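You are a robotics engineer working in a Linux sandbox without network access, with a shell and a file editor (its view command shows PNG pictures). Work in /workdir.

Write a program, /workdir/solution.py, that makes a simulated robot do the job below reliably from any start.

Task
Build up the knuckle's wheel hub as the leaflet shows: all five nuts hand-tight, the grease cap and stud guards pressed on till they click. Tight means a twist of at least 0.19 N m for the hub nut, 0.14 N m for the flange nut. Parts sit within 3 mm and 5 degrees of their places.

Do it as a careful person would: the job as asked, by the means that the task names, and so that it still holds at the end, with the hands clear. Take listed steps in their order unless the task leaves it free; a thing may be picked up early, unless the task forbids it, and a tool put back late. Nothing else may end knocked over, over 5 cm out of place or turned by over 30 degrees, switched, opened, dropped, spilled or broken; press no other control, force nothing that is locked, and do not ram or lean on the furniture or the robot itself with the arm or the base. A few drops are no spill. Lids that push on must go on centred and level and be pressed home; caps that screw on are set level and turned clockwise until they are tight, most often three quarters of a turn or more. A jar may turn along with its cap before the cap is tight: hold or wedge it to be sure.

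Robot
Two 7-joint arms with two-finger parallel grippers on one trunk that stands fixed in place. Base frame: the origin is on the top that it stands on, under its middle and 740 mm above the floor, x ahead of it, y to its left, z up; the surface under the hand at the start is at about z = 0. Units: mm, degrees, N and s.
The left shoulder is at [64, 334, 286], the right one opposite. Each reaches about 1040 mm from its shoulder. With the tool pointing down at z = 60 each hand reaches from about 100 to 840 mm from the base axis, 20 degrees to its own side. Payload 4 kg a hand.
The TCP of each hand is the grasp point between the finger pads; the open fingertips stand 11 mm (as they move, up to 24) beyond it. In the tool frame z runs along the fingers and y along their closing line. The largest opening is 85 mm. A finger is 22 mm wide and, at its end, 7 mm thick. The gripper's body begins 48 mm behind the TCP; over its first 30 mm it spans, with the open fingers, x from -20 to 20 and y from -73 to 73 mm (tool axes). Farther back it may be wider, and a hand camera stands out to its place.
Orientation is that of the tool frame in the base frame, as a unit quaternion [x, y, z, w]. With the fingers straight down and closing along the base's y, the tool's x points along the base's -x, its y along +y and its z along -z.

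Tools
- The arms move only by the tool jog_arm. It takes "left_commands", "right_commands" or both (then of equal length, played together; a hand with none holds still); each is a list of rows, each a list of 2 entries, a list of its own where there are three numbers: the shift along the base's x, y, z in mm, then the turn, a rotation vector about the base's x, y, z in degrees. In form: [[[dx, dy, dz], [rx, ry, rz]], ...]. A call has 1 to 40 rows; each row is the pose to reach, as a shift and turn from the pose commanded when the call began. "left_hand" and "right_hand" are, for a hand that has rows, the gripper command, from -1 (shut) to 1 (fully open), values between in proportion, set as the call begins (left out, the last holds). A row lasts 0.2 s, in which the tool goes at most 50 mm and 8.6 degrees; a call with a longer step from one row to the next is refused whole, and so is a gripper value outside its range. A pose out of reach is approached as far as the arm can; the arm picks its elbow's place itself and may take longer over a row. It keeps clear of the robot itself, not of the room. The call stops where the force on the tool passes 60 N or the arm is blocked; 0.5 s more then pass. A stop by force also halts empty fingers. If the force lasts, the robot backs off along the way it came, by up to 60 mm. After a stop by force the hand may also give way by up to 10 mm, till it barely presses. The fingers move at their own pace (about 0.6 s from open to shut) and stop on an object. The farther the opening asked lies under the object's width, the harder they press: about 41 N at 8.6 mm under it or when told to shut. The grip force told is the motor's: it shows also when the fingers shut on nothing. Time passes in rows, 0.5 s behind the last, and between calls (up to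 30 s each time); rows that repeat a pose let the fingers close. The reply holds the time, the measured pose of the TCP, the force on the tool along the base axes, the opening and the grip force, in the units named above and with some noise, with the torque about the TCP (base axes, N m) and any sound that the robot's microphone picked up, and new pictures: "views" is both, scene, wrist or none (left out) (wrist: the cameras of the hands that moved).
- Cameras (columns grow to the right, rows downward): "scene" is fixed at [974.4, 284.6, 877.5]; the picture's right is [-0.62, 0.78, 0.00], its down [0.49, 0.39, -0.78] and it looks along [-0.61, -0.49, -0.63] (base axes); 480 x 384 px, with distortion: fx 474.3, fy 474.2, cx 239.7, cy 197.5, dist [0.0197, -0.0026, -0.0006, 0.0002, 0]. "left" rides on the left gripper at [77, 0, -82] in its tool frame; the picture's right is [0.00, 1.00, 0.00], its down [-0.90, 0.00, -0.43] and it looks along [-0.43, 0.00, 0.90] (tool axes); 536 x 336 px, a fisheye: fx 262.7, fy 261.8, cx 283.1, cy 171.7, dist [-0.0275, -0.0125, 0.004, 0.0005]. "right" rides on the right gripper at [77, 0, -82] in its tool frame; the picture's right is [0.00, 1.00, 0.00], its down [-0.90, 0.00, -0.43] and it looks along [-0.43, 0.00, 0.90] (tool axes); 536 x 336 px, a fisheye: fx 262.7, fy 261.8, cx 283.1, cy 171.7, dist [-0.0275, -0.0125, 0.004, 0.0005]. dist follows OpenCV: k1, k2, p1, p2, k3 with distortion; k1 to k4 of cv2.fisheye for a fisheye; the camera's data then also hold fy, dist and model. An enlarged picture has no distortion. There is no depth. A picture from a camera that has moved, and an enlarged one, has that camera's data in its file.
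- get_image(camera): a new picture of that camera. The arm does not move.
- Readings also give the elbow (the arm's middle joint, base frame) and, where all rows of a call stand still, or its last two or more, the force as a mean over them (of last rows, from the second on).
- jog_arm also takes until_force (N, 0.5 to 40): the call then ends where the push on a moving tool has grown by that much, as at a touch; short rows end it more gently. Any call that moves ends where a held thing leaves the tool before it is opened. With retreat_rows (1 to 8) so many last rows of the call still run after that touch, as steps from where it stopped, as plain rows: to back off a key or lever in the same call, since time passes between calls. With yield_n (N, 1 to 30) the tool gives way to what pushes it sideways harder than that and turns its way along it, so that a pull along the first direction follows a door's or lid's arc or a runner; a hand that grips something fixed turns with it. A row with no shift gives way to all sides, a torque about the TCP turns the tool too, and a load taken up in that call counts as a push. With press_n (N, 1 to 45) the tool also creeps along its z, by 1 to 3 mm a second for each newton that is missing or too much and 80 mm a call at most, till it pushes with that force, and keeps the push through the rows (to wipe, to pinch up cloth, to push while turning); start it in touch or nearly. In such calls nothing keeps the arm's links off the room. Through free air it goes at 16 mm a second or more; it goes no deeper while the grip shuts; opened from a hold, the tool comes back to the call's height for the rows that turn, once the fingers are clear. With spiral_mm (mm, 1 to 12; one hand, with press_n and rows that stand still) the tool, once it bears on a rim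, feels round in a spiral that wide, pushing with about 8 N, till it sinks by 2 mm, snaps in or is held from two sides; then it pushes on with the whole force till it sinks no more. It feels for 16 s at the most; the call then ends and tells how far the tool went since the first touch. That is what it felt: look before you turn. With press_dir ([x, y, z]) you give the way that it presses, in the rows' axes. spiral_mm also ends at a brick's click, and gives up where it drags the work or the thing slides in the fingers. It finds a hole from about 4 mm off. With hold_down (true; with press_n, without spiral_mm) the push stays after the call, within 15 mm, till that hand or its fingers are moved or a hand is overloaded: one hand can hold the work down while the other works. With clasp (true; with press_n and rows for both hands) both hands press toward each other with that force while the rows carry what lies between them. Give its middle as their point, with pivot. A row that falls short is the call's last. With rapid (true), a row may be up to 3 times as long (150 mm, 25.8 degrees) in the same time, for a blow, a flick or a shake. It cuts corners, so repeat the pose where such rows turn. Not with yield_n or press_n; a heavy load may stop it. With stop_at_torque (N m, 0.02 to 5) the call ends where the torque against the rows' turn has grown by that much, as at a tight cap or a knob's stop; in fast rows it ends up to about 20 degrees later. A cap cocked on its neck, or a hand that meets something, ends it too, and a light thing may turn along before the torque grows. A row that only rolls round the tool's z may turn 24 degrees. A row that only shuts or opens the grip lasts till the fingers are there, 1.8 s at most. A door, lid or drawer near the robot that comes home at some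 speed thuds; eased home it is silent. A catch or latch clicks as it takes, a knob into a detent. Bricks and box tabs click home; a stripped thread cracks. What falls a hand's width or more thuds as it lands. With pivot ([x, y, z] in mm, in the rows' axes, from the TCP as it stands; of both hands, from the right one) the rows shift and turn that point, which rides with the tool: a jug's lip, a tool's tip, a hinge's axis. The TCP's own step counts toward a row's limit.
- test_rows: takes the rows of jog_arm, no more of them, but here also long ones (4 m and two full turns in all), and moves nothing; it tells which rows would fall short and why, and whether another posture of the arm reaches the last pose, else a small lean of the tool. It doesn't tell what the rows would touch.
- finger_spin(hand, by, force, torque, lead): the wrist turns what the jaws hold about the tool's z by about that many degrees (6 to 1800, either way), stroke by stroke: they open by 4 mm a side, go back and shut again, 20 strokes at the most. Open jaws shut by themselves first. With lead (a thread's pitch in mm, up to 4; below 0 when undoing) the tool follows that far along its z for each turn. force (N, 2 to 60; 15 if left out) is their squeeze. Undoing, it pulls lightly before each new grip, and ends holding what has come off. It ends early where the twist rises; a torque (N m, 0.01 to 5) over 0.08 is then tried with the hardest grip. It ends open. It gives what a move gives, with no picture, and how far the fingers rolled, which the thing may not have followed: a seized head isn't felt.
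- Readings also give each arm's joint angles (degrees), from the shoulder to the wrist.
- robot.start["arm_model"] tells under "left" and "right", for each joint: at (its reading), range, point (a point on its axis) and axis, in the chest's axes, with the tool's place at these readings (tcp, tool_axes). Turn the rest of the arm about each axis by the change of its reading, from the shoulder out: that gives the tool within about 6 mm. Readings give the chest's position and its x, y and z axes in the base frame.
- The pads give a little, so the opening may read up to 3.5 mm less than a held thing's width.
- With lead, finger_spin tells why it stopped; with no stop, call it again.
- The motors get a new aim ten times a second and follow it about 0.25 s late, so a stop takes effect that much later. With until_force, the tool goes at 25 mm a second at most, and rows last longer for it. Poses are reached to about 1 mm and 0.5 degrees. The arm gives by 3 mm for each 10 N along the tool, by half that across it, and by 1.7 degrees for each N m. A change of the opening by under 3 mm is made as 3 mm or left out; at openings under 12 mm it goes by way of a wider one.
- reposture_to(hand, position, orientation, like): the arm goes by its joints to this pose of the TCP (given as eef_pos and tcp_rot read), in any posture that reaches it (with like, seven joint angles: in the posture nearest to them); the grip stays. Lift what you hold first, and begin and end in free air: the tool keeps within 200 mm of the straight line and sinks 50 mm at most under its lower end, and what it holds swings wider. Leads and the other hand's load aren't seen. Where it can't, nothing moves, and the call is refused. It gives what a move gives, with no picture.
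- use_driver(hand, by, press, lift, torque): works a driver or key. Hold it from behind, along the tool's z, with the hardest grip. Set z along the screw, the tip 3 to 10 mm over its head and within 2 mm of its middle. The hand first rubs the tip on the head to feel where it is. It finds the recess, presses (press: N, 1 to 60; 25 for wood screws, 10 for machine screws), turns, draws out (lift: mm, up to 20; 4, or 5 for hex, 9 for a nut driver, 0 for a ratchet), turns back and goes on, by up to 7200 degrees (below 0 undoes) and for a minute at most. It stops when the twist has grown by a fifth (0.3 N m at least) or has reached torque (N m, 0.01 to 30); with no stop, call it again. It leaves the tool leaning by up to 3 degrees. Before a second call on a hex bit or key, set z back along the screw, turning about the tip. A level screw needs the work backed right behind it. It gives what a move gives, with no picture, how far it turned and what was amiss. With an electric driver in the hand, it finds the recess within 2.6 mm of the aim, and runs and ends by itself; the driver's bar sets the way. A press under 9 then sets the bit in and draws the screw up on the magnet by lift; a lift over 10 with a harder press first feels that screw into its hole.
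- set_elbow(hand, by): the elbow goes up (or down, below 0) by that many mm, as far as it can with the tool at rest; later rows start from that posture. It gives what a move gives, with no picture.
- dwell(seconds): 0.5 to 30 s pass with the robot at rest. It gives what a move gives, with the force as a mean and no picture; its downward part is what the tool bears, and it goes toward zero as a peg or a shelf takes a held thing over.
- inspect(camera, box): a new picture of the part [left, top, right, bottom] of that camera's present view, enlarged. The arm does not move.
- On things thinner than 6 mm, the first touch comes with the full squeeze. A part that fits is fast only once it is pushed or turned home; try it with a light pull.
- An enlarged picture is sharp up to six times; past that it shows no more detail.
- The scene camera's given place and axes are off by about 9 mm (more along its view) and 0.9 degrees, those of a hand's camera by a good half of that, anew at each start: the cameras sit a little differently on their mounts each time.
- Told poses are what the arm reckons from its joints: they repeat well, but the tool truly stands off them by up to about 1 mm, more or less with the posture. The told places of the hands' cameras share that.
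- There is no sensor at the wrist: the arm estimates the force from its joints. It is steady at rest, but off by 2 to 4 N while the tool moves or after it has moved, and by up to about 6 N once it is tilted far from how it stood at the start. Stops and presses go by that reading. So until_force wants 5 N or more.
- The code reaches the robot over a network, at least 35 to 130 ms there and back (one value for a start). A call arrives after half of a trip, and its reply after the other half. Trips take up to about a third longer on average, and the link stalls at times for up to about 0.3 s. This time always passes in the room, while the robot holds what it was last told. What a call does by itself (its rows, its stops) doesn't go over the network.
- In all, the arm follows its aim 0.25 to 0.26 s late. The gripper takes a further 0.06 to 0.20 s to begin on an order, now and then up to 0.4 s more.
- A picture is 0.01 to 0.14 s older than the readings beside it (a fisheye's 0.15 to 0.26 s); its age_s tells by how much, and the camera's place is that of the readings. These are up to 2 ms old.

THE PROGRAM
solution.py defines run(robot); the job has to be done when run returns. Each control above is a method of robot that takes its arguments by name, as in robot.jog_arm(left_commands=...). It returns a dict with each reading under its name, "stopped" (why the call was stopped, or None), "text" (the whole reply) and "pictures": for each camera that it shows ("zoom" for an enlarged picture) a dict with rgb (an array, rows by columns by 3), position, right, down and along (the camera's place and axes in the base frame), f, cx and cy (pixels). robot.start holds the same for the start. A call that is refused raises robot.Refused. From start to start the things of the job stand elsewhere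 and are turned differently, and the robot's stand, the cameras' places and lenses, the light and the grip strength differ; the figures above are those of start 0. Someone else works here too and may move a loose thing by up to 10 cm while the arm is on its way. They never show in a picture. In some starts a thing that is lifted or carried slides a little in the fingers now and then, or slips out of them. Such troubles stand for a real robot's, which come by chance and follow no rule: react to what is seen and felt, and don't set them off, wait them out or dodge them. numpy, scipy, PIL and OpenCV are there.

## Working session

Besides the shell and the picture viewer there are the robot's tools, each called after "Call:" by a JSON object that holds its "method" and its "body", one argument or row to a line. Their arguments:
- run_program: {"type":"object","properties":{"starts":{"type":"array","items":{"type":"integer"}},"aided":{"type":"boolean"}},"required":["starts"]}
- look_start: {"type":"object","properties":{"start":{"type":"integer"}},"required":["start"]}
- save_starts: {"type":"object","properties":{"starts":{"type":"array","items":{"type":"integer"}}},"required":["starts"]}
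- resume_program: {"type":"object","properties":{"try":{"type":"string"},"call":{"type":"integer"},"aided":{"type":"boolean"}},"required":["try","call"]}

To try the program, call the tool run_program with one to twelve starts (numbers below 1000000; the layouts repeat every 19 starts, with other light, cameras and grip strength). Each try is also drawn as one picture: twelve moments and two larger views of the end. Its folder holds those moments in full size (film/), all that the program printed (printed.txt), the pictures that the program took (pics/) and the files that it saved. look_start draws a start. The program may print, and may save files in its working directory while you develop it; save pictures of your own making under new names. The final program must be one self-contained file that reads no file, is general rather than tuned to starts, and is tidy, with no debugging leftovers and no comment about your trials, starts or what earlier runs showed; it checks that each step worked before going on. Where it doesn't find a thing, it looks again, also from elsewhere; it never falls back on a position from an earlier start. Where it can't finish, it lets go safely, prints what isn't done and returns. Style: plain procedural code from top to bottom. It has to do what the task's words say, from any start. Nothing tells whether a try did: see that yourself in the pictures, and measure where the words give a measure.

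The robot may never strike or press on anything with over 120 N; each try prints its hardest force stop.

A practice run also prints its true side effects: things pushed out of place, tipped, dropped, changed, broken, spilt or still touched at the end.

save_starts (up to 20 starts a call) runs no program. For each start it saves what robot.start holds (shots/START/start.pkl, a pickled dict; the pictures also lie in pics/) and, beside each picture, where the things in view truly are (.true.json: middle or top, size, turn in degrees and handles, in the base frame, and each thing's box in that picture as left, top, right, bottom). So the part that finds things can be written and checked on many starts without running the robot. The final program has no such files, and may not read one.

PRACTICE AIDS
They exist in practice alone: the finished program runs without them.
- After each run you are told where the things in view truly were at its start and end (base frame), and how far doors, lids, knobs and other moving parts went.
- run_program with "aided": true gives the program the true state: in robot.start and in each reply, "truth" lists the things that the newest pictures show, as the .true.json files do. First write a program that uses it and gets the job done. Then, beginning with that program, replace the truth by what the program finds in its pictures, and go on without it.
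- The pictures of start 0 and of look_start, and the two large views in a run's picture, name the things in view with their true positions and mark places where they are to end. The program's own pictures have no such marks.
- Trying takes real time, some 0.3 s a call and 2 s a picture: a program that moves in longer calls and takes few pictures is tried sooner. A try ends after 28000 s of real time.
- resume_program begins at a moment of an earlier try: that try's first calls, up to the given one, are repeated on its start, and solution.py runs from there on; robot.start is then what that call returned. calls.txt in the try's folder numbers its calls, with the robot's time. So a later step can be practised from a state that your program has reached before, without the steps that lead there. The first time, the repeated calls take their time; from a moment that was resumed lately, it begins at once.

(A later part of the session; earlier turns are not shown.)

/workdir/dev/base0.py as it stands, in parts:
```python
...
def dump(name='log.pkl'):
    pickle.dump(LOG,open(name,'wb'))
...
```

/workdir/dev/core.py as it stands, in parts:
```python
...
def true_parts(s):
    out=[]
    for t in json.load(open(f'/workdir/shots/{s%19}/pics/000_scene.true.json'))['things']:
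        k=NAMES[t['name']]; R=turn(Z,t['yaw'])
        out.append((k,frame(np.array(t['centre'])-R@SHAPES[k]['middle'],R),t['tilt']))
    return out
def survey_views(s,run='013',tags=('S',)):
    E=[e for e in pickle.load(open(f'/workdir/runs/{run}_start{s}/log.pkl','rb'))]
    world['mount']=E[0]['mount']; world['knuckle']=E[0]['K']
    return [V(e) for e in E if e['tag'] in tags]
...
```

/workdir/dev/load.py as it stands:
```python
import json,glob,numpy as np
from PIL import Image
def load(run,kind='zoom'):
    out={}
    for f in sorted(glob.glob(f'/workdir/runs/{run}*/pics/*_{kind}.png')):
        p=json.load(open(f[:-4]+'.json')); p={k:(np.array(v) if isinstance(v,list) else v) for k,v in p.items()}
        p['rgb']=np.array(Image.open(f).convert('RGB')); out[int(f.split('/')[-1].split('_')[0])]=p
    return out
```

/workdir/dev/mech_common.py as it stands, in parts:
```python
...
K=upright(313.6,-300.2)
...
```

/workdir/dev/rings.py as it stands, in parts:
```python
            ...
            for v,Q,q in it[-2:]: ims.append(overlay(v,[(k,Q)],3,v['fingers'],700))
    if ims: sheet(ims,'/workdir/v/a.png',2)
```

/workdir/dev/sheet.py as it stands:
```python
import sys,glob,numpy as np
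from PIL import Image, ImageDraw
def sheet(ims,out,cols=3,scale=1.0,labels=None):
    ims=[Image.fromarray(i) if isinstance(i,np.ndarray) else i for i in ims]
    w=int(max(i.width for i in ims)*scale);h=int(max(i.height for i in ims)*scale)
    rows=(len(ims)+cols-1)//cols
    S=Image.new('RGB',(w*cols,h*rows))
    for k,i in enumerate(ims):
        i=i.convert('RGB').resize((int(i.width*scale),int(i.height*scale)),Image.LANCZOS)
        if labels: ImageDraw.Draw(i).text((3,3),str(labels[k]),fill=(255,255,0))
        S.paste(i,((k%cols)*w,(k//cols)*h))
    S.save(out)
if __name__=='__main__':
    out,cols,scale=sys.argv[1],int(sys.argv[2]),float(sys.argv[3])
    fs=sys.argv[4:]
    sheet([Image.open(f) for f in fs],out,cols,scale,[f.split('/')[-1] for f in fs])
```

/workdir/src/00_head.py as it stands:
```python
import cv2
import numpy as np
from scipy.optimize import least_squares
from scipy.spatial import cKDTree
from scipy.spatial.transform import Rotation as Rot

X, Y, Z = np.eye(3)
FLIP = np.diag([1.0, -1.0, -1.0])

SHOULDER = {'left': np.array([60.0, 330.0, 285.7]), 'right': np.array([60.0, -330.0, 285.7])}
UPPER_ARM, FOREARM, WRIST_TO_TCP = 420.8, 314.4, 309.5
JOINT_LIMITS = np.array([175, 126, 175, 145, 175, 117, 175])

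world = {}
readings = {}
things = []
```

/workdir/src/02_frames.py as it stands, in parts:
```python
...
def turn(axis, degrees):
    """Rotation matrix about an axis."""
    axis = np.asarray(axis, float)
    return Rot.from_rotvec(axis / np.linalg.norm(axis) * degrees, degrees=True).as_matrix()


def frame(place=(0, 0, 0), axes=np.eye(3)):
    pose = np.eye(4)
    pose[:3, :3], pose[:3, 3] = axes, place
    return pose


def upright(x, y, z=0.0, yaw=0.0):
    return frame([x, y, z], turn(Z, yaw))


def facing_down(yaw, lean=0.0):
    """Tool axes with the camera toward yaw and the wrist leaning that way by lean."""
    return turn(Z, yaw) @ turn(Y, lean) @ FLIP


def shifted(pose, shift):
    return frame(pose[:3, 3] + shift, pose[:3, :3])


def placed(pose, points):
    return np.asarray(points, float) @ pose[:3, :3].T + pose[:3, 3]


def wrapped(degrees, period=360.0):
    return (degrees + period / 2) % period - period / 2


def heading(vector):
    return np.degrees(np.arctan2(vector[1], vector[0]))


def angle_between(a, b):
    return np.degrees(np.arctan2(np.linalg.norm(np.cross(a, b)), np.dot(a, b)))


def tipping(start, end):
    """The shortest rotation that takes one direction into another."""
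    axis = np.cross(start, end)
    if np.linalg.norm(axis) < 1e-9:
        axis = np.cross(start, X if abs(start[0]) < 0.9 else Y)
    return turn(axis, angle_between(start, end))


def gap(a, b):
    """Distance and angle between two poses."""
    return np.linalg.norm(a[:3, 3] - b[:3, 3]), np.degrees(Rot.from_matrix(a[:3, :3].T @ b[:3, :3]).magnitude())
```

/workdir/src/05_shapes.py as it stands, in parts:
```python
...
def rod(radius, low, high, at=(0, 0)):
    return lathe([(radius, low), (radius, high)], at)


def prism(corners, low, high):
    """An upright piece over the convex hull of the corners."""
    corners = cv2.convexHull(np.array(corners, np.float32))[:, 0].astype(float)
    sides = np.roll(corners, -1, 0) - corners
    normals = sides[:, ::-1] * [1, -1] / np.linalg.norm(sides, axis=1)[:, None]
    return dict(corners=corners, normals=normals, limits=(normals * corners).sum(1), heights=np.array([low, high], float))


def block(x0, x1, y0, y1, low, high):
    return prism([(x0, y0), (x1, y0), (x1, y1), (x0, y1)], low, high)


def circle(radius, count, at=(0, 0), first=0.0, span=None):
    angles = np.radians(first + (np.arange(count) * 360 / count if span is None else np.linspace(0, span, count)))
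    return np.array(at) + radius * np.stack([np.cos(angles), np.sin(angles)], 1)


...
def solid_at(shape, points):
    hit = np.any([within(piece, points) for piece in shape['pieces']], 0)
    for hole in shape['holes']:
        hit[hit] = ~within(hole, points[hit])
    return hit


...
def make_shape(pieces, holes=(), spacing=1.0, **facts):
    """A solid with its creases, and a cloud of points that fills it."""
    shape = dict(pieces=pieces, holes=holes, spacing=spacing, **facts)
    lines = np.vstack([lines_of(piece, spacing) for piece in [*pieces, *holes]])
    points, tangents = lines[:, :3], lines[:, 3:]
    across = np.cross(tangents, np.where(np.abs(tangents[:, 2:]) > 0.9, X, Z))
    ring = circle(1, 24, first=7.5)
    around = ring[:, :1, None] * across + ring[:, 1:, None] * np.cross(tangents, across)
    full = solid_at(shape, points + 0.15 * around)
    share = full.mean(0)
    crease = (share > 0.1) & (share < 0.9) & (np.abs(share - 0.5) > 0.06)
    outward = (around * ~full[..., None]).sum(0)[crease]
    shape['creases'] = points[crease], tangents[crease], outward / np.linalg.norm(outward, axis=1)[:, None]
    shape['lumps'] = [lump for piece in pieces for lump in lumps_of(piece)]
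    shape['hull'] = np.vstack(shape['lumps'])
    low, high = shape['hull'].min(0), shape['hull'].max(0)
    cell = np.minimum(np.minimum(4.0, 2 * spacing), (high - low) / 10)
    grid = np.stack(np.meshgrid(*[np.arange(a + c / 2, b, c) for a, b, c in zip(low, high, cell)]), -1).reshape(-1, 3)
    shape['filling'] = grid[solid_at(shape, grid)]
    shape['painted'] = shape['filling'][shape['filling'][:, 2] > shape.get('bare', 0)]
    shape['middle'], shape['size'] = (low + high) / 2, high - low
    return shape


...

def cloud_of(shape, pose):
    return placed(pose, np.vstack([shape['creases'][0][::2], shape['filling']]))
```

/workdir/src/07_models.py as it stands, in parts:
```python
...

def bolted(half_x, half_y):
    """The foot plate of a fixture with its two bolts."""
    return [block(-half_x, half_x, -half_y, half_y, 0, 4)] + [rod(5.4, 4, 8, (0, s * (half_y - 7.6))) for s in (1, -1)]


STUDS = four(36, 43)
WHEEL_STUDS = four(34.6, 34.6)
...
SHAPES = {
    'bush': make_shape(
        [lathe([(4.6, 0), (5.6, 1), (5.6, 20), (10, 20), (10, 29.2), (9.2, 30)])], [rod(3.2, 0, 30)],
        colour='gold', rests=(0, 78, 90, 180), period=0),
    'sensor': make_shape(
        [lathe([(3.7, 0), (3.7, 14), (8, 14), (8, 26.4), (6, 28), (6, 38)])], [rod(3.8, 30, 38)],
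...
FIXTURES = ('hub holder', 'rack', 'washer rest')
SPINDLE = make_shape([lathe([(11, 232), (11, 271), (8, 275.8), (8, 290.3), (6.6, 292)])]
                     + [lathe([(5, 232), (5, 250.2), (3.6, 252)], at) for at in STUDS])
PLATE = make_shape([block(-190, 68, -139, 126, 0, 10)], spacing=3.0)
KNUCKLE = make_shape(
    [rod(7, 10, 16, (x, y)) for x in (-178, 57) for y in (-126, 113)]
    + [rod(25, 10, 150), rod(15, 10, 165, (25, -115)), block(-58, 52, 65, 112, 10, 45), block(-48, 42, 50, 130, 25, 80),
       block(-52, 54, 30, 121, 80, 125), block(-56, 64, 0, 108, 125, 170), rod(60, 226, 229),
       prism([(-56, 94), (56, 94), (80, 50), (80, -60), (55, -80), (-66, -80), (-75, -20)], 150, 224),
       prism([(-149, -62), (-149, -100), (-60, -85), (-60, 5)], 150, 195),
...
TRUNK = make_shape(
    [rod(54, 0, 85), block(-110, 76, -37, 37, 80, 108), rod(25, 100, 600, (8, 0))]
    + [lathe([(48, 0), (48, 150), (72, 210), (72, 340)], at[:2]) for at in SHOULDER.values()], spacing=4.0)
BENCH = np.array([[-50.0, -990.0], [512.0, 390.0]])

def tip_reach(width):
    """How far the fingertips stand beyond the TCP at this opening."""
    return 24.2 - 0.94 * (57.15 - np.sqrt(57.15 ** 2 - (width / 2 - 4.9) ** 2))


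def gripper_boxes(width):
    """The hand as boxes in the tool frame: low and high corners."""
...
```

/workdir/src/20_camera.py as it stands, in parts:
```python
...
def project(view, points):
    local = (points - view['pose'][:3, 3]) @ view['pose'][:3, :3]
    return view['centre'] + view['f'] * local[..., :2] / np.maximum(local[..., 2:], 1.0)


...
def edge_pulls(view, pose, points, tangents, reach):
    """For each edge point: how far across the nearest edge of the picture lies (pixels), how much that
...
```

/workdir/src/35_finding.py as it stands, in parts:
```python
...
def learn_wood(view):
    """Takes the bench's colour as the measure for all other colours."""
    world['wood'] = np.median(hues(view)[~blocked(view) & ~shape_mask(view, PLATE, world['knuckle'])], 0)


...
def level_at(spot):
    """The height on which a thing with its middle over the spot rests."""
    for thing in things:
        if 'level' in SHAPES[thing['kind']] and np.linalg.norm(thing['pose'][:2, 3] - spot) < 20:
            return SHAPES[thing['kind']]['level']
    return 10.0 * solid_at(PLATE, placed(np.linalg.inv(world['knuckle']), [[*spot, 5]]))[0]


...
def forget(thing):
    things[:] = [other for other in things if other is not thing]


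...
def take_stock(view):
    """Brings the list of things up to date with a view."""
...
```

```bash
cd /workdir && python3 - <<'E'
s=open('src/05_shapes.py').read()
a=s.index("    cell = np.minimum"); b=s.index("    shape['painted']")
s=s[:a]+'''    cell = np.minimum(np.minimum(4.0, 2 * spacing), (high - low) / 10)
    lattice = np.stack(np.meshgrid(*[np.arange(a + c / 2, b, c) for a, b, c in zip(low, high, cell)]), -1)
    inside = solid_at(shape, lattice)
    shape['filling'] = lattice[inside]
    skin = np.vstack([shape['creases'][0], lattice[inside & ~binary_erosion(inside)]])
    shape['skin'] = skin[np.unique(np.round(skin / (1.5 * spacing + 0.5)), axis=0, return_index=True)[1]]
'''+s[b:]
s=s[:s.index("\n\ndef cloud_of")]
open('src/05_shapes.py','w').write(s)
s=open('src/00_head.py').read()
s=s.replace("from scipy.optimize","from scipy.ndimage import binary_erosion\nfrom scipy.optimize").replace("things = []\n","things = []\nfitted = []\n")
open('src/00_head.py','w').write(s)
s=open('src/07_models.py').read()
s=s.replace("rod(25, 100, 600, (8, 0))","rod(25, 100, 800, (8, 0))")
s=s.replace("BENCH = np","""# How a part is held: the height of the fingertips on it, the top of the zone they hold, its width there,
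# and the places (x, y, turn of the hand).
ALL_ROUND = [(0, 0, yaw) for yaw in range(0, 360, 15)]
GRIPS = {
    'bush': (21, 30, 20, ALL_ROUND),
    'sensor': (14.5, 26, 16, ALL_ROUND),
    'shield': (3.5, 16, 3, [(*at, heading(at) + side) for at in circle(98, 7, first=85, span=90) for side in (90, -90)]),
    'bearing': (32.5, 43, 52, ALL_ROUND),
    'flange nut': (4.5, 13, 20, ALL_ROUND),
    'seal': (1.5, 8, 57, ALL_ROUND),
    'hub': (53.5, 61, 46, [(0, 0, yaw) for yaw in range(0, 360, 90)]),
    'washer': (-1, 3, 32, ALL_ROUND),
    'hub nut': (2.5, 13, 24, [(0, 0, yaw) for yaw in range(30, 360, 60)]),
    'cap': (8, 21, 43, ALL_ROUND),
    'guard': (9, 23, 17, ALL_ROUND),
}
BENCH = np""")
open('src/07_models.py','w').write(s)
E
cat > src/10_motion.py <<'E'


# ---------------------------------------------------------------- the right arm does the work

def act(control, **arguments):
    reply = getattr(world['robot'], control)(**arguments)
    readings.update(reply)
    return reply


def tool():
    return frame(readings['right_eef_pos'], Rot.from_quat(readings['right_tcp_rot']).as_matrix())


def opening():
    return readings['right_opening']


def wrist_of(pose):
    return pose[:3, 3] - WRIST_TO_TCP * pose[:3, 2]


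def joints_for(pose, hand='right'):
    """Joint angles with the elbow up, and the least room to a joint limit in degrees."""
    side = 1 if hand == 'right' else -1
    reach = wrist_of(pose) - SHOULDER[hand]
    length, swing = np.linalg.norm(reach), heading(reach)
    if not 200 < length < UPPER_ARM + FOREARM - 12:
        return None, -90.0
    lift = np.degrees(np.arccos((UPPER_ARM ** 2 + length ** 2 - FOREARM ** 2) / (2 * UPPER_ARM * length)))
    bend = np.degrees(np.arccos((length ** 2 - UPPER_ARM ** 2 - FOREARM ** 2) / (2 * UPPER_ARM * FOREARM)))
    pitch = angle_between(Z, reach) - lift
    rest = (turn(Z, swing) @ turn(Y, pitch + bend)).T @ pose[:3, :3] @ turn(Z, 180)
    twist = wrapped(heading(rest[:, 2]), 180.0)
    rest = turn(Z, -twist) @ rest
    nod = np.degrees(np.arctan2(rest[0, 2], rest[2, 2]))
    roll = heading((turn(Y, -nod) @ rest)[:, 0])
    angles = np.array([side * swing, pitch, 0, bend, -side * twist, nod, -side * roll])
    return angles, min(np.min(JOINT_LIMITS - np.abs(angles)), nod - 12)


def arm_terms(pose):
    """A pose as the arm sees it: swing, reach and height of the wrist, lean and roll of the tool."""
    reach = wrist_of(pose) - SHOULDER['right']
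    swing = heading(reach)
    axes = turn(Z, -swing) @ pose[:3, :3]
    lean = tipping(-Z, axes[:, 2])
    return np.array([swing, np.hypot(*reach[:2]), reach[2], *Rot.from_matrix(lean).as_rotvec()[:2],
                     heading((lean.T @ axes)[:, 0])])


def pose_from(terms):
    axes = turn(Z, terms[0]) @ Rot.from_rotvec([terms[3], terms[4], 0]).as_matrix() @ facing_down(terms[5])
    wrist = SHOULDER['right'] + turn(Z, terms[0]) @ [terms[1], 0, terms[2]]
    return frame(wrist + WRIST_TO_TCP * axes[:, 2], axes)


def perch(pose):
    """The upright pose above everything from which the tool comes down to this one."""
    swing, reach, _, _, _, roll = arm_terms(pose)
    return pose_from([min(swing, 66), np.clip(reach, 250, 470), 430 + WRIST_TO_TCP - SHOULDER['right'][2], 0, 0,
                      np.clip(roll, -160, 160)])


def line(start, end, step=40.0):
    """Poses along the straight way from start to end."""
    distance, angle = gap(start, end)
    count = int(max(1, np.ceil(distance / step), np.ceil(angle / 7)))
    spin = Rot.from_matrix(end[:3, :3] @ start[:3, :3].T).as_rotvec()
    return [frame(start[:3, 3] + (end[:3, 3] - start[:3, 3]) * k / count,
                  Rot.from_rotvec(spin * k / count).as_matrix() @ start[:3, :3]) for k in range(1, count + 1)]


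def arc(start, end, step=40.0):
    """Poses round the shoulder from start to end; the last joint never passes its limit."""
    a, b = arm_terms(start), arm_terms(end)
    count = len(line(start, end, step))
    while True:
        poses = [start] + [pose_from(a + (b - a) * k / count) for k in range(1, count + 1)]
        excess = (np.array([gap(p, q) for p, q in zip(poses, poses[1:])]) / [1.1 * step, 7.7]).max()
        if excess <= 1:
            return poses[1:]
        count = int(np.ceil(count * excess))


def rows_for(start, poses):
    return [[(pose[:3, 3] - start[:3, 3]).tolist(),
             Rot.from_matrix(pose[:3, :3] @ start[:3, :3].T).as_rotvec(degrees=True).tolist()] for pose in poses]
E
cat > src/40_planning.py <<'E'


# ---------------------------------------------------------------- planning grasps and ways

def surroundings(skip=None):
    """Points on everything that the arm must keep clear of."""
    bodies = [(shape, world['knuckle']) for shape in (KNUCKLE, SPINDLE, PLATE)] + [(TRUNK, np.eye(4))]
    bodies += [(SHAPES[thing['kind']], thing['pose']) for thing in things + fitted if thing is not skip]
    points = np.vstack([placed(pose, shape['skin']) for shape, pose in bodies])
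    tall = points[(points[:, 2] > 150) & (np.hypot(*(points - SHOULDER['right'])[:, :2].T) > 80)]
    return dict(points=points, tree=cKDTree(points), tall=cKDTree(tall))


def box_corners(pose, boxes):
    return placed(pose, [(x, y, z) for box in boxes for x in box[:, 0] for y in box[:, 1] for z in box[:, 2]])


def hand_room(pose, width, points):
    """The least distance of the hand from the points, less an allowance for all but the fingers; 20 at most."""
    local = (points - pose[:3, 3]) @ pose[:3, :3]
    local = local[(np.abs(local - [22, 0, -160]) < [105, 100, 205]).all(1)]
    boxes = gripper_boxes(width)
    outside = np.maximum(np.maximum(boxes[:, 0] - local[:, None], local[:, None] - boxes[:, 1]), 0)
    rooms = np.linalg.norm(outside, axis=2) - 4.0 * (boxes[:, 1, 2] < -10)
    wrist = np.hypot(*local[local[:, 2] < -95, :2].T) - 48
    return min(rooms.min(initial=20), wrist.min(initial=20))


def arm_room(pose, scene):
    """The lesser of the room to the joint limits (degrees) and of the arm's links to tall things (mm)."""
    angles, margin = joints_for(pose)
    if margin <= 0:
        return margin
    elbow = SHOULDER['right'] + UPPER_ARM * turn(Z, angles[0]) @ turn(Y, angles[1]) @ Z
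    links = np.vstack([np.linspace(SHOULDER['right'], elbow, 14)[3:], np.linspace(elbow, wrist_of(pose), 12)])
    return min(margin - 3, scene['tall'].query(links, distance_upper_bound=100)[0].min() - 62)


def crowding(room):
    """The cost of passing with so little room."""
    return np.inf if room < 1 else max(0.0, 6 / room - 0.5)


def way_cost(poses, width, scene, load=None, bound=np.inf):
    """The cost of the tightest place on a way. A load is a cloud of points in the tool's frame."""
    cost = 0.0
    for pose in poses:
        room = min(arm_room(pose, scene), hand_room(pose, width, scene['points']))
        if load is not None:
            room = min(room, scene['tree'].query(placed(pose, load), distance_upper_bound=30)[0].min() - 2)
        cost = max(cost, crowding(room))
        if cost >= bound:
            return np.inf
    return cost


def load_of(kind, held):
    skin = SHAPES[kind]['skin']
    return placed(held, skin[::1 + len(skin) // 500])


def way_out(grasp, kind, held, scene, bound):
    """The best way up from a grasp on the bench to its perch, and its cost."""
    width, load = GRIPS[kind][2] + 10, load_of(kind, held)
    lift = line(grasp, shifted(grasp, 30 * Z), 10)
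    least = way_cost([grasp] + lift, width, scene, bound=bound)
    touching = scene['tree'].query(placed(grasp, load))[0] < 8
    least = max(least, way_cost(lift, width, scene, load[~touching], bound)) if least < bound else least
    escapes = [np.zeros(3), -70 * grasp[:3, 2]] + [np.r_[side, 25] for far in (50, 110) for side in circle(far, 8)]
    best = None
    for escape in escapes:
        extra = np.linalg.norm(escape) / 300
        if least + extra >= bound:
            break
        aside = line(lift[-1], shifted(lift[-1], escape), 15)
        rest = aside + arc(aside[-1], perch(aside[-1]), 22)
        cost = max(least, way_cost(rest, width, scene, load, bound - extra)) + extra
        if cost < bound:
            best, bound = [grasp] + lift + rest, cost
    return best, bound


def grasps_of(thing):
    """Tool poses that hold a thing without touching what it rests on, each with a cost for its leaning."""
    tips, top, width, places = GRIPS[thing['kind']]
    floor = 1.0 + 10.0 * (level_at(placed(thing['pose'], SHAPES[thing['kind']]['middle'])[:2]) == 10)
    fingers = gripper_boxes(width)[:4]
    grasps = []
    for x, y, yaw in places:
        for lean in [*range(-40, 40, 5), *range(40, 320, 10)]:
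            axes = facing_down(yaw, lean)
            slant = angle_between(thing['pose'][:3, :3] @ axes[:, 2], -Z)
            if slant > 52 or abs(thing['pose'][2, :3] @ axes[:, 1]) > 0.2:
                continue
            standing = thing['pose'][2, 2] > 0.35
            height = tips + 11 * (abs(axes[2, 2]) + abs(axes[2, 0])) if standing else (tips + top) / 2 + 2
            pose = thing['pose'] @ frame(np.array([x, y, height]) + (11 - tip_reach(width)) * axes[:, 2], axes)
            rise = max(0.0, floor - box_corners(pose, fingers)[:, 2].min())
            off_centre = abs(wrapped(heading([x, y]) - 130)) / 60 if x or y else 0.0
            if rise < 12:
                askew = abs(wrapped(lean))
                grasps.append((slant / 60 + askew / 25 + 0.3 * (askew > 0) + off_centre, shifted(pose, rise * Z)))
    return sorted(grasps, key=lambda grasp: grasp[0])


def shortfall(kind, held):
    """How far above its seat a part must stay for the fingers to keep off what lies round the seat."""
    tips, _, width, _ = GRIPS[kind]
    return max(0.0, tips - 1 - box_corners(np.linalg.inv(held), gripper_boxes(width)[:2])[:, 2].min())


def way_in(kind, seat, held, scene, bound=np.inf):
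    """The best way from a perch to where the held part hovers over its seat, the seat as turned for it, and the cost."""
    shape, width = SHAPES[kind], GRIPS[kind][2] + 8
    period = shape['period'] if kind in LARGE else 15
    best = None, None
    for spin in range(0, 360, period):
        turned = seat @ upright(0, 0, 0, spin)
        low = turned @ upright(0, 0, shortfall(kind, held)) @ np.linalg.inv(held)
        terms = arm_terms(low)
        extra = abs(terms[5]) / 400 + angle_between(low[:3, 2], -Z) / 200
        if extra >= bound:
            continue
        rise = line(low, shifted(turned @ np.linalg.inv(held), hover_height(kind, seat) * seat[:3, 2]), 20)
        way = arc(rise[-1], perch(rise[-1]), 30)
        cost = extra + max(way_cost([low] + rise, width, scene, bound=bound - extra) / 4,
                           way_cost(way, width, scene, load_of(kind, held), bound - extra))
        if cost < bound:
            best, bound = (way[::-1] + rise[-1:], turned), cost
    return *best, bound


def hover_height(kind, seat):
    """How far above its seat a part is clear of the spindle, the stud or the hole that takes it."""
    on_spindle = np.linalg.norm(seat[:2, 3] - world['knuckle'][:2, 3]) < 10
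    return 300 - seat[2, 3] if on_spindle else 30.0


def plan_pick(thing, seat, barred=()):
    """The best way up from a grasp of a thing, or None. Grasps that also serve for its seat come first."""
    kind, scene = thing['kind'], surroundings(thing)
    own = placed(thing['pose'], SHAPES[kind]['skin'])
    best, bound, seat_costs = None, 30.0, {}
    for cost, grasp in grasps_of(thing):
        if cost >= bound:
            break
        held = np.linalg.inv(grasp) @ thing['pose']
        if joints_for(grasp)[1] < 4 or any(gap(grasp, other)[1] < 12 for other in barred):
            continue
        if hand_room(grasp, GRIPS[kind][2] + 10, own) < 0.3:
            continue
        way, tightness = way_out(grasp, kind, held, scene, bound - cost)
        if way is None:
            continue
        key = tuple(np.round(held[:3, :3] if kind in LARGE else held[:3, 2], 1).ravel())
        if key not in seat_costs:
            seat_costs[key] = way_in(kind, seat, held, scene, 6.0)[2] if held[2, 2] < -0.6 else 6.0
        if cost + tightness + seat_costs[key] < bound:
            best, bound = way, cost + tightness + seat_costs[key]
    return best, bound
E
cat >> dev/core.py <<'E'
SEATS=[('bush',upright(90,64,205)),('bush',upright(90,-64,205)),
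 ('sensor',frame([-41,87,237],turn(Z,114.5)@turn(Y,31))@upright(0,0,-19)),('shield',upright(0,0,229,90)),('bearing',upright(0,0,206,90))]+[('flange nut',upright(x,y,237)) for x,y in STUDS]+[('seal',upright(0,0,250)),('hub',upright(0,0,208)),('washer',upright(0,0,272)),('hub nut',upright(0,0,275)),('cap',upright(0,0,270))]+[('guard',upright(x,y,262)) for x,y in WHEEL_STUDS]
TILTED={0:('bush',None),2:('sensor',None),9:('hub',None),11:('hub',None),12:('hub',None)}
def load_layout(s):
    things.clear(); fitted.clear()
    if s in (0,1,2,6,8,9,11,12):
        try: things[:]=pickle.load(open(f'/tmp/things{s}.pkl','rb')); survey_views(s,tags=())
        except FileNotFoundError:
            learn_wood(survey_views(s,tags=('K0',))[0])
            for v in survey_views(s): take_stock(v)
            pickle.dump(things,open(f'/tmp/things{s}.pkl','wb'))
        return
    dy=50 if s==17 else 0; world['knuckle']=upright(315,-300+dy)
    for k,P,t in true_parts(s):
        if k=='shield': P=shield_true(s)
        things.append(dict(kind=k,pose=P))
    for k,P in (('rack',upright(325,-35+dy)),('washer rest',upright(215,85+dy)),('hub holder',upright(215,-65+dy))): things.append(dict(kind=k,pose=P))
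def shield_true(s):
    return [P for k,P,t in true_parts(s) if k=='shield'][0]
E
cat > /tmp/p.py <<'E'
exec(open('/workdir/dev/core.py').read())
for s in map(int,sys.argv[1:]):
    load_layout(s); out=[]; T0=time.time()
    for kind,seat in SEATS:
        seat=world['knuckle']@seat
        c=[t for t in things if t['kind']==kind]
        if not c: continue
        t=c[0]; t0=time.time(); way,cost=plan_pick(t,seat)
        if way is None: out.append(f"**{kind} {t['pose'][:2,3].round()} NONE**")
        else:
            held=np.linalg.inv(way[0])@t['pose']
            if cost>1.2: out.append(f"{kind}{t['pose'][:2,3].round().astype(int)} c{cost:.1f} slant{angle_between(way[0][:3,2],-Z):.0f} askew{angle_between(held[:3,2],-Z):.0f} esc{np.linalg.norm(way[4][:3,3]-way[3][:3,3])>1:d} {time.time()-t0:.0f}s")
        forget(t); fitted.append(dict(kind=kind,pose=seat))
    print(s,'%.0fs'%(time.time()-T0),' | '.join(out),flush=True)
E
export OMP_NUM_THREADS=1 OPENBLAS_NUM_THREADS=1; (timeout 500 python3 /tmp/p.py 1 3 0 > /tmp/o1 2>&1 &  timeout 500 python3 /tmp/p.py 4 5 9 > /tmp/o2 2>&1; wait); cat /tmp/o1 /tmp/o2
```

```text
Traceback (most recent call last):
  File "/tmp/p.py", line 8, in <module>
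    t=c[0]; t0=time.time(); way,cost=plan_pick(t,seat)
                                     ~~~~~~~~~^^^^^^^^
  File "<string>", line 975, in plan_pick
  File "<string>", line 891, in way_out
  File "<string>", line 873, in way_cost
ValueError: zero-size array to reduction operation minimum which has no identity
Traceback (most recent call last):
  File "/tmp/p.py", line 8, in <module>
    t=c[0]; t0=time.time(); way,cost=plan_pick(t,seat)
                                     ~~~~~~~~~^^^^^^^^
  File "<string>", line 975, in plan_pick
  File "<string>", line 891, in way_out
  File "<string>", line 873, in way_cost
ValueError: zero-size array to reduction operation minimum which has no identity
```

```bash
cd /workdir && sed -i 's/distance_upper_bound=30)\[0\].min() - 2/distance_upper_bound=30)[0].min(initial=30) - 2/' src/40_planning.py && wc -l src/*; export OMP_NUM_THREADS=1 OPENBLAS_NUM_THREADS=1; (timeout 500 python3 /tmp/p.py 1 3 0 > /tmp/o1 2>&1 &  timeout 500 python3 /tmp/p.py 4 5 9 > /tmp/o2 2>&1; wait); cat /tmp/o1 /tmp/o2
```

```text
   19 src/00_head.py
   56 src/02_frames.py
  127 src/05_shapes.py
  115 src/07_models.py
   88 src/10_motion.py
  164 src/20_camera.py
   32 src/30_knuckle.py
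  222 src/35_finding.py
  160 src/40_planning.py
  983 total
1 56s bush[  79 -174] c2.8 slant25 askew25 esc0 5s | sensor[196 175] c12.3 slant50 askew130 esc1 8s | shield[ 256 -596] c1.7 slant10 askew10 esc1 1s | bearing[ 404 -465] c1.8 slant10 askew10 esc1 2s | **flange nut [ 293. -161.] NONE** | flange nut[ 157 -144] c1.9 slant20 askew20 esc0 4s | washer[215  84] c2.4 slant0 askew0 esc0 15s | cap[ 419 -288] c2.0 slant25 askew25 esc0 5s
3 57s bush[ 368 -128] c1.4 slant5 askew5 esc0 5s | sensor[466 -26] c1.6 slant0 askew0 esc0 5s | shield[ 256 -569] c1.7 slant10 askew10 esc0 1s | flange nut[ 449 -263] c1.8 slant20 askew20 esc1 8s | washer[215  85] c1.9 slant0 askew0 esc0 13s | cap[ 430 -194] c1.6 slant20 askew20 esc0 3s
0 51s **bush [215. -82.] NONE** | **sensor [ 231. -255.] NONE** | **flange nut [65. 48.] NONE** | seal[ 413 -386] c2.9 slant30 askew30 esc1 3s | washer[215  84] c2.4 slant0 askew0 esc1 19s | hub nut[  89 -175] c2.9 slant25 askew25 esc0 2s | guard[ 406 -229] c3.3 slant40 askew40 esc1 6s
4 46s bush[ 415 -398] c2.8 slant30 askew30 esc0 5s | bush[ 432 -247] c2.9 slant30 askew30 esc0 6s | shield[ 201 -510] c1.4 slant10 askew10 esc1 2s | flange nut[144   7] c2.5 slant30 askew30 esc0 4s | washer[215  85] c1.9 slant0 askew0 esc0 11s
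5 49s flange nut[ 416 -314] c2.5 slant30 askew30 esc0 7s | hub[ 130 -139] c2.1 slant20 askew20 esc0 2s | washer[215  85] c1.9 slant0 askew0 esc0 13s | hub nut[ 273 -144] c2.9 slant20 askew20 esc0 4s | guard[ 395 -140] c1.5 slant15 askew15 esc1 5s
9 59s bush[  56 -239] c3.7 slant40 askew40 esc0 4s | sensor[ 173 -222] c3.9 slant25 askew25 esc0 2s | shield[ 150 -623] c1.4 slant10 askew10 esc0 2s | flange nut[  23 -142] c3.1 slant35 askew35 esc0 3s | flange nut[ 414 -274] c3.0 slant30 askew30 esc1 5s | **hub [ 213. -113.] NONE** | washer[215  86] c2.4 slant0 askew0 esc0 16s | guard[ 404 -161] c1.6 slant20 askew20 esc0 3s | guard[ 431 -234] c2.5 slant30 askew30 esc1 6s
```

```bash
cd /workdir && cat > /tmp/b.py <<'E'
exec(open('/workdir/dev/core.py').read())
vs=survey_views(1); K=world['knuckle']; ims=[]
def crop(v,c,half,items=(),pts=()):
    im=cv2.resize((255*(v['rgb']/255.)**.7).astype(np.uint8),None,fx=3,fy=3,interpolation=cv2.INTER_CUBIC)
    for P in pts:
        for u in project(v,P): cv2.circle(im,tuple(((u+.5)*3-.5).round().astype(int).tolist()),1,(255,0,0),-1)
    u=(project(v,c)+.5)*3; r=int(3*half*v['f']/np.linalg.norm(c-v['pose'][:3,3]))
    return cv2.resize(cv2.getRectSubPix(im,(2*r,2*r),(float(u[0]),float(u[1]))),(530,530),interpolation=cv2.INTER_AREA)
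# fit a ring to the boss
ring=make_shape([rod(24,-1,0)],[rod(17,-1,0)],1.5)
U=[vs[k] for k in (0,1,4,5)]
def cost(x):
    P=K@frame([x[0],x[1],x[2]],turn(X,-x[3])); t=0
    for v in U:
        for r in x[4:6]:
            c=circle(1,48); pts=np.c_[r*c,np.zeros(48)]; tan=np.c_[-c[:,1],c[:,0],np.zeros(48)]
            pull,w,_=edge_pulls(v,P,pts,tan,4.); t+=np.mean(w*np.exp(-.5*(pull/2)**2))
    return -t
from scipy.optimize import differential_evolution as de
r=de(cost,[(-8,8),(95,135),(35,90),(30,90),(20,28),(13,20)],seed=0,maxiter=25,popsize=10); print(r.x,r.fun)
x=r.x; P=K@frame(x[:3],turn(X,-x[3])); pts=[placed(P,np.c_[circle(r_,60),np.zeros(60)]) for r_ in x[4:6]]
for k in (0,1,4,5,2,6): ims.append(crop(vs[k],placed(K,[0,95,60]),85,pts=pts))
sheet(ims,'/workdir/v/a.png',3)
E
python3 /tmp/b.py
```

```text
[  4.29 125.27  68.06  85.63  25.3   14.3 ] -6.215690830005885
```

View /workdir/v/a.png

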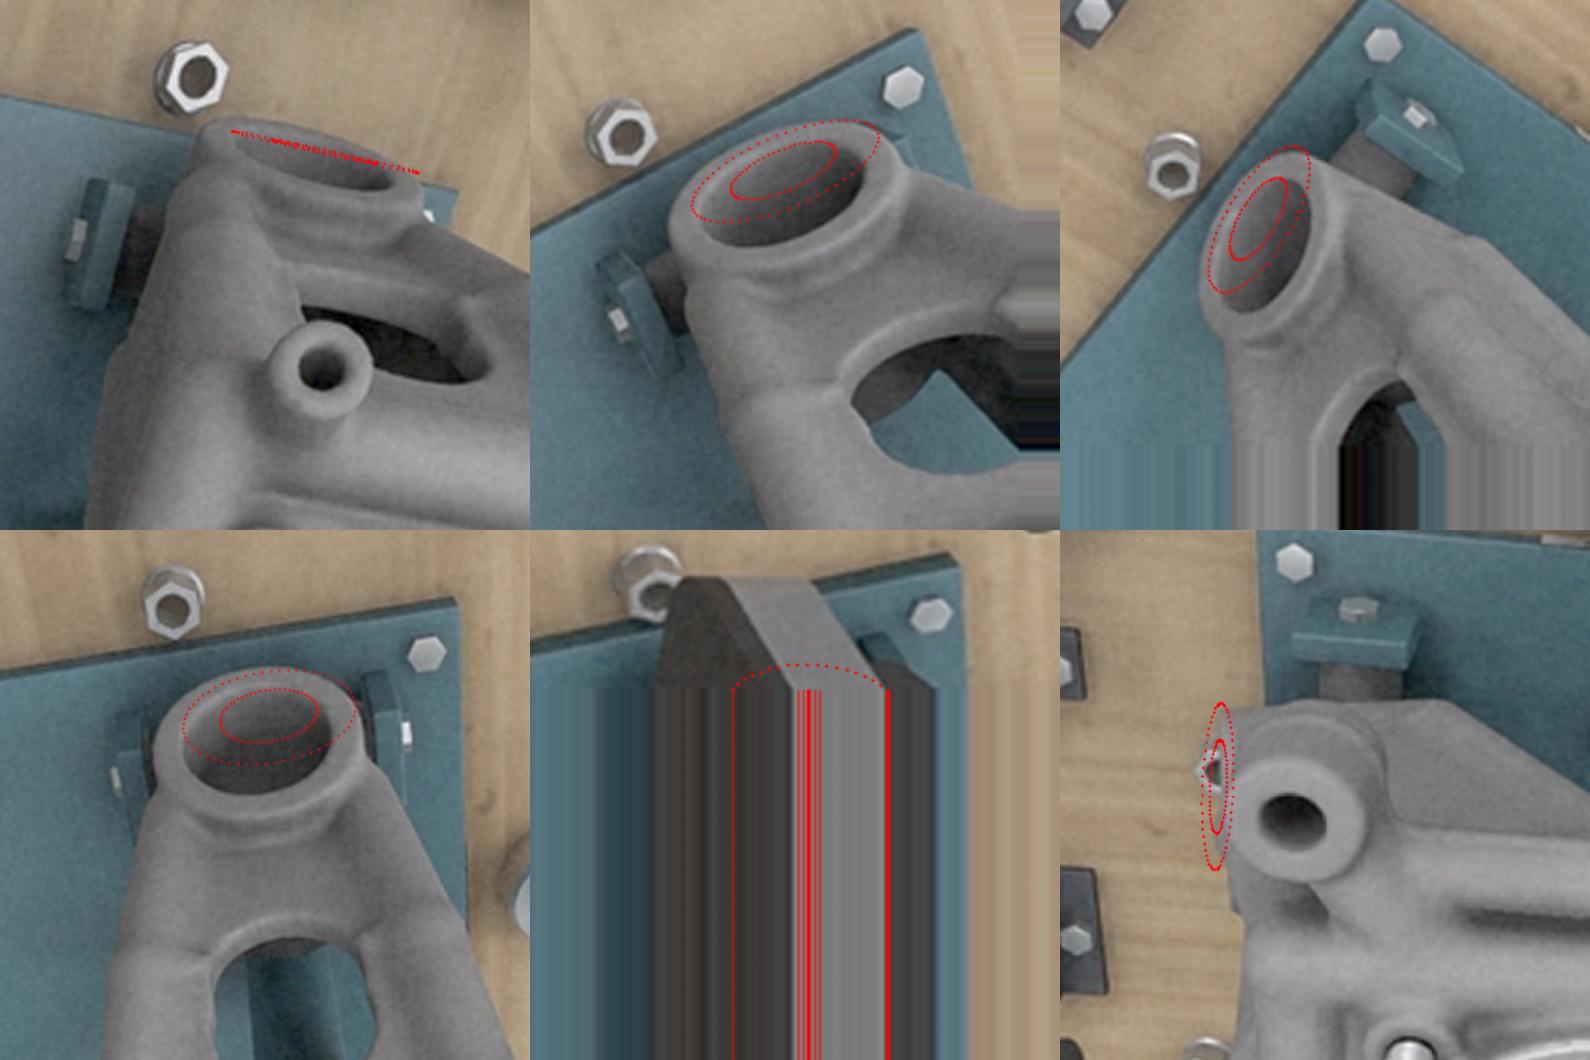

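```bash
cd /workdir && python3 - <<'E'
s=open('src/07_models.py').read()
a=s.index("    + [rod(25, 10, 150)"); b=s.index("       prism([(-56, 94)")
s=s[:a]+'''    + [rod(25, 10, 150), rod(15, 10, 165, (25, -115)), block(-58, 58, 68, 110, 10, 42), rod(60, 226, 229),
       mirrored([(14, 129), (30, 122), (42, 95), (42, 55)], 40, 80), mirrored([(30, 120), (47, 106), (52, 30)], 80, 104),
       mirrored([(42, 113), (55, 95), (56, 20)], 104, 135), mirrored([(48, 105), (57, 90), (60, 0)], 135, 170),
'''+s[b:]
s=s.replace("def bolted","def mirrored(corners, low, high):\n    return prism(corners + [(-x, y) for x, y in corners], low, high)\n\n\ndef bolted")
open('src/07_models.py','w').write(s)
s=open('src/40_planning.py').read()
s=s.replace('''    return min(rooms.min(initial=20), wrist.min(initial=20))''','''    lowest = pose[2, 3] + (boxes[boxes[:, 1, 2] < -10] * pose[2, :3]).min(1).sum(1).min()
    return min(rooms.min(initial=20), wrist.min(initial=20), lowest - 4)''')
open('src/40_planning.py','w').write(s)
E
cat > /tmp/q.py <<'E'
exec(open('/workdir/dev/core.py').read())
for s,kind,xy in ((1,'flange nut',(293,-161)),(0,'sensor',(231,-255)),(0,'flange nut',(65,48)),(9,'hub',(213,-113))):
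    load_layout(s); t=min([t for t in things if t['kind']==kind],key=lambda t:np.linalg.norm(t['pose'][:2,3]-xy))
    order=[k for k,_ in SEATS]
    things[:]=[o for o in things if o is t or o['kind'] in FIXTURES or order.index(o['kind'])>=order.index(kind)]
    scene=surroundings(t); own=placed(t['pose'],SHAPES[kind]['skin']); w=GRIPS[kind][2]+10; R=[]
    for c,g in grasps_of(t):
        R.append((min(hand_room(g,w,scene['points']),arm_room(g,scene)),hand_room(g,w,scene['points']),arm_room(g,scene),joints_for(g)[1],hand_room(g,w,own),angle_between(g[:3,2],-Z),heading(-g[:3,2]),heading(g[:3,0]),c))
    R=np.array(R); print(s,kind,len(R),len(scene['points'])); print(R[np.argsort(-R[:,0])[:6]].round(1))
    seat=world['knuckle']@dict(SEATS)[kind]; t0=time.time(); way,c=plan_pick(t,seat); print('plan',c,time.time()-t0)
E
python3 /tmp/q.py
```

```text
1 flange nut 456 37105
[[  2.9   2.9   6.3   9.3   5.8  40.  103.1 -76.9   2.6]
 [  2.7   2.7  25.6  28.6   6.   35.  103.1 103.1   2.3]
 [  2.7   2.7   4.    7.    5.7  50.  103.1 -76.9   3.1]
 [  2.3   2.3  22.3  25.3   6.   30.  103.1 103.1   2. ]
 [  2.    2.   19.8  22.8   6.9  20.   88.1  88.1   1.4]
 [  1.6   1.6  19.1  22.1   6.   25.  103.1 103.1   1.7]]
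plan 7.124979335894467 2.7471566200256348
0 sensor 456 40537
[[ -3.8  -2.2  -3.8  -3.8   5.   40.  135.  135.    2.6]
 [ -4.   -4.    0.7   3.7   5.   40.  120.  120.    2.6]
 [ -4.   -4.   -1.6  -1.6   5.   40.  105.  -75.    2.6]
 [ -4.   -4.    7.2  10.2   5.   40.  105.  105.    2.6]
 [ -4.   -4.   -1.8  -1.8   5.   40.  120.  -60.    2.6]
 [ -4.   -4.   -3.8  -3.8   5.   40.  135.  -45.    2.6]]
plan 30.0 0.8853845596313477
0 flange nut 456 37105
[[   0.8    0.8    3.2   48.2    5.6   30.    70.2   70.2    2. ]
 [   0.8    0.8    1.1    4.1    5.6   30.    70.2 -109.8    2. ]
 [  -1.4   -1.    -1.4   49.8    5.6   25.    70.2   70.2    1.7]
 [  -1.6   -1.6    5.9    8.9    5.7   50.    55.2 -124.8    3.1]
 [  -3.7   -3.7   -2.9   -2.9    6.    25.    85.2  -94.8    1.7]
 [  -4.    -4.    23.    26.     1.1   50.    55.2   55.2    3.1]]
plan 30.0 1.9009594917297363
9 hub 28 33997
[[ 20.   20.   23.8  26.8  -4.   37.7 101.6 118.3   4.5]
 [ 18.6  20.   18.6  21.6  -4.   28.   96.7 116.4   4. ]
 [ 18.4  20.   18.4  21.4  -4.   37.7 101.6 -61.7   4.5]
 [ 13.9  20.   13.9  16.9  -4.   47.4 104.7 -59.1   5.1]
 [ 12.2  12.2  13.8  16.8  -4.   18.7  87.3 114.7   3.4]
 [  9.1   9.1  29.   32.   -4.   47.4 104.7 120.9   5.1]]
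plan 30.0 0.22740697860717773
```

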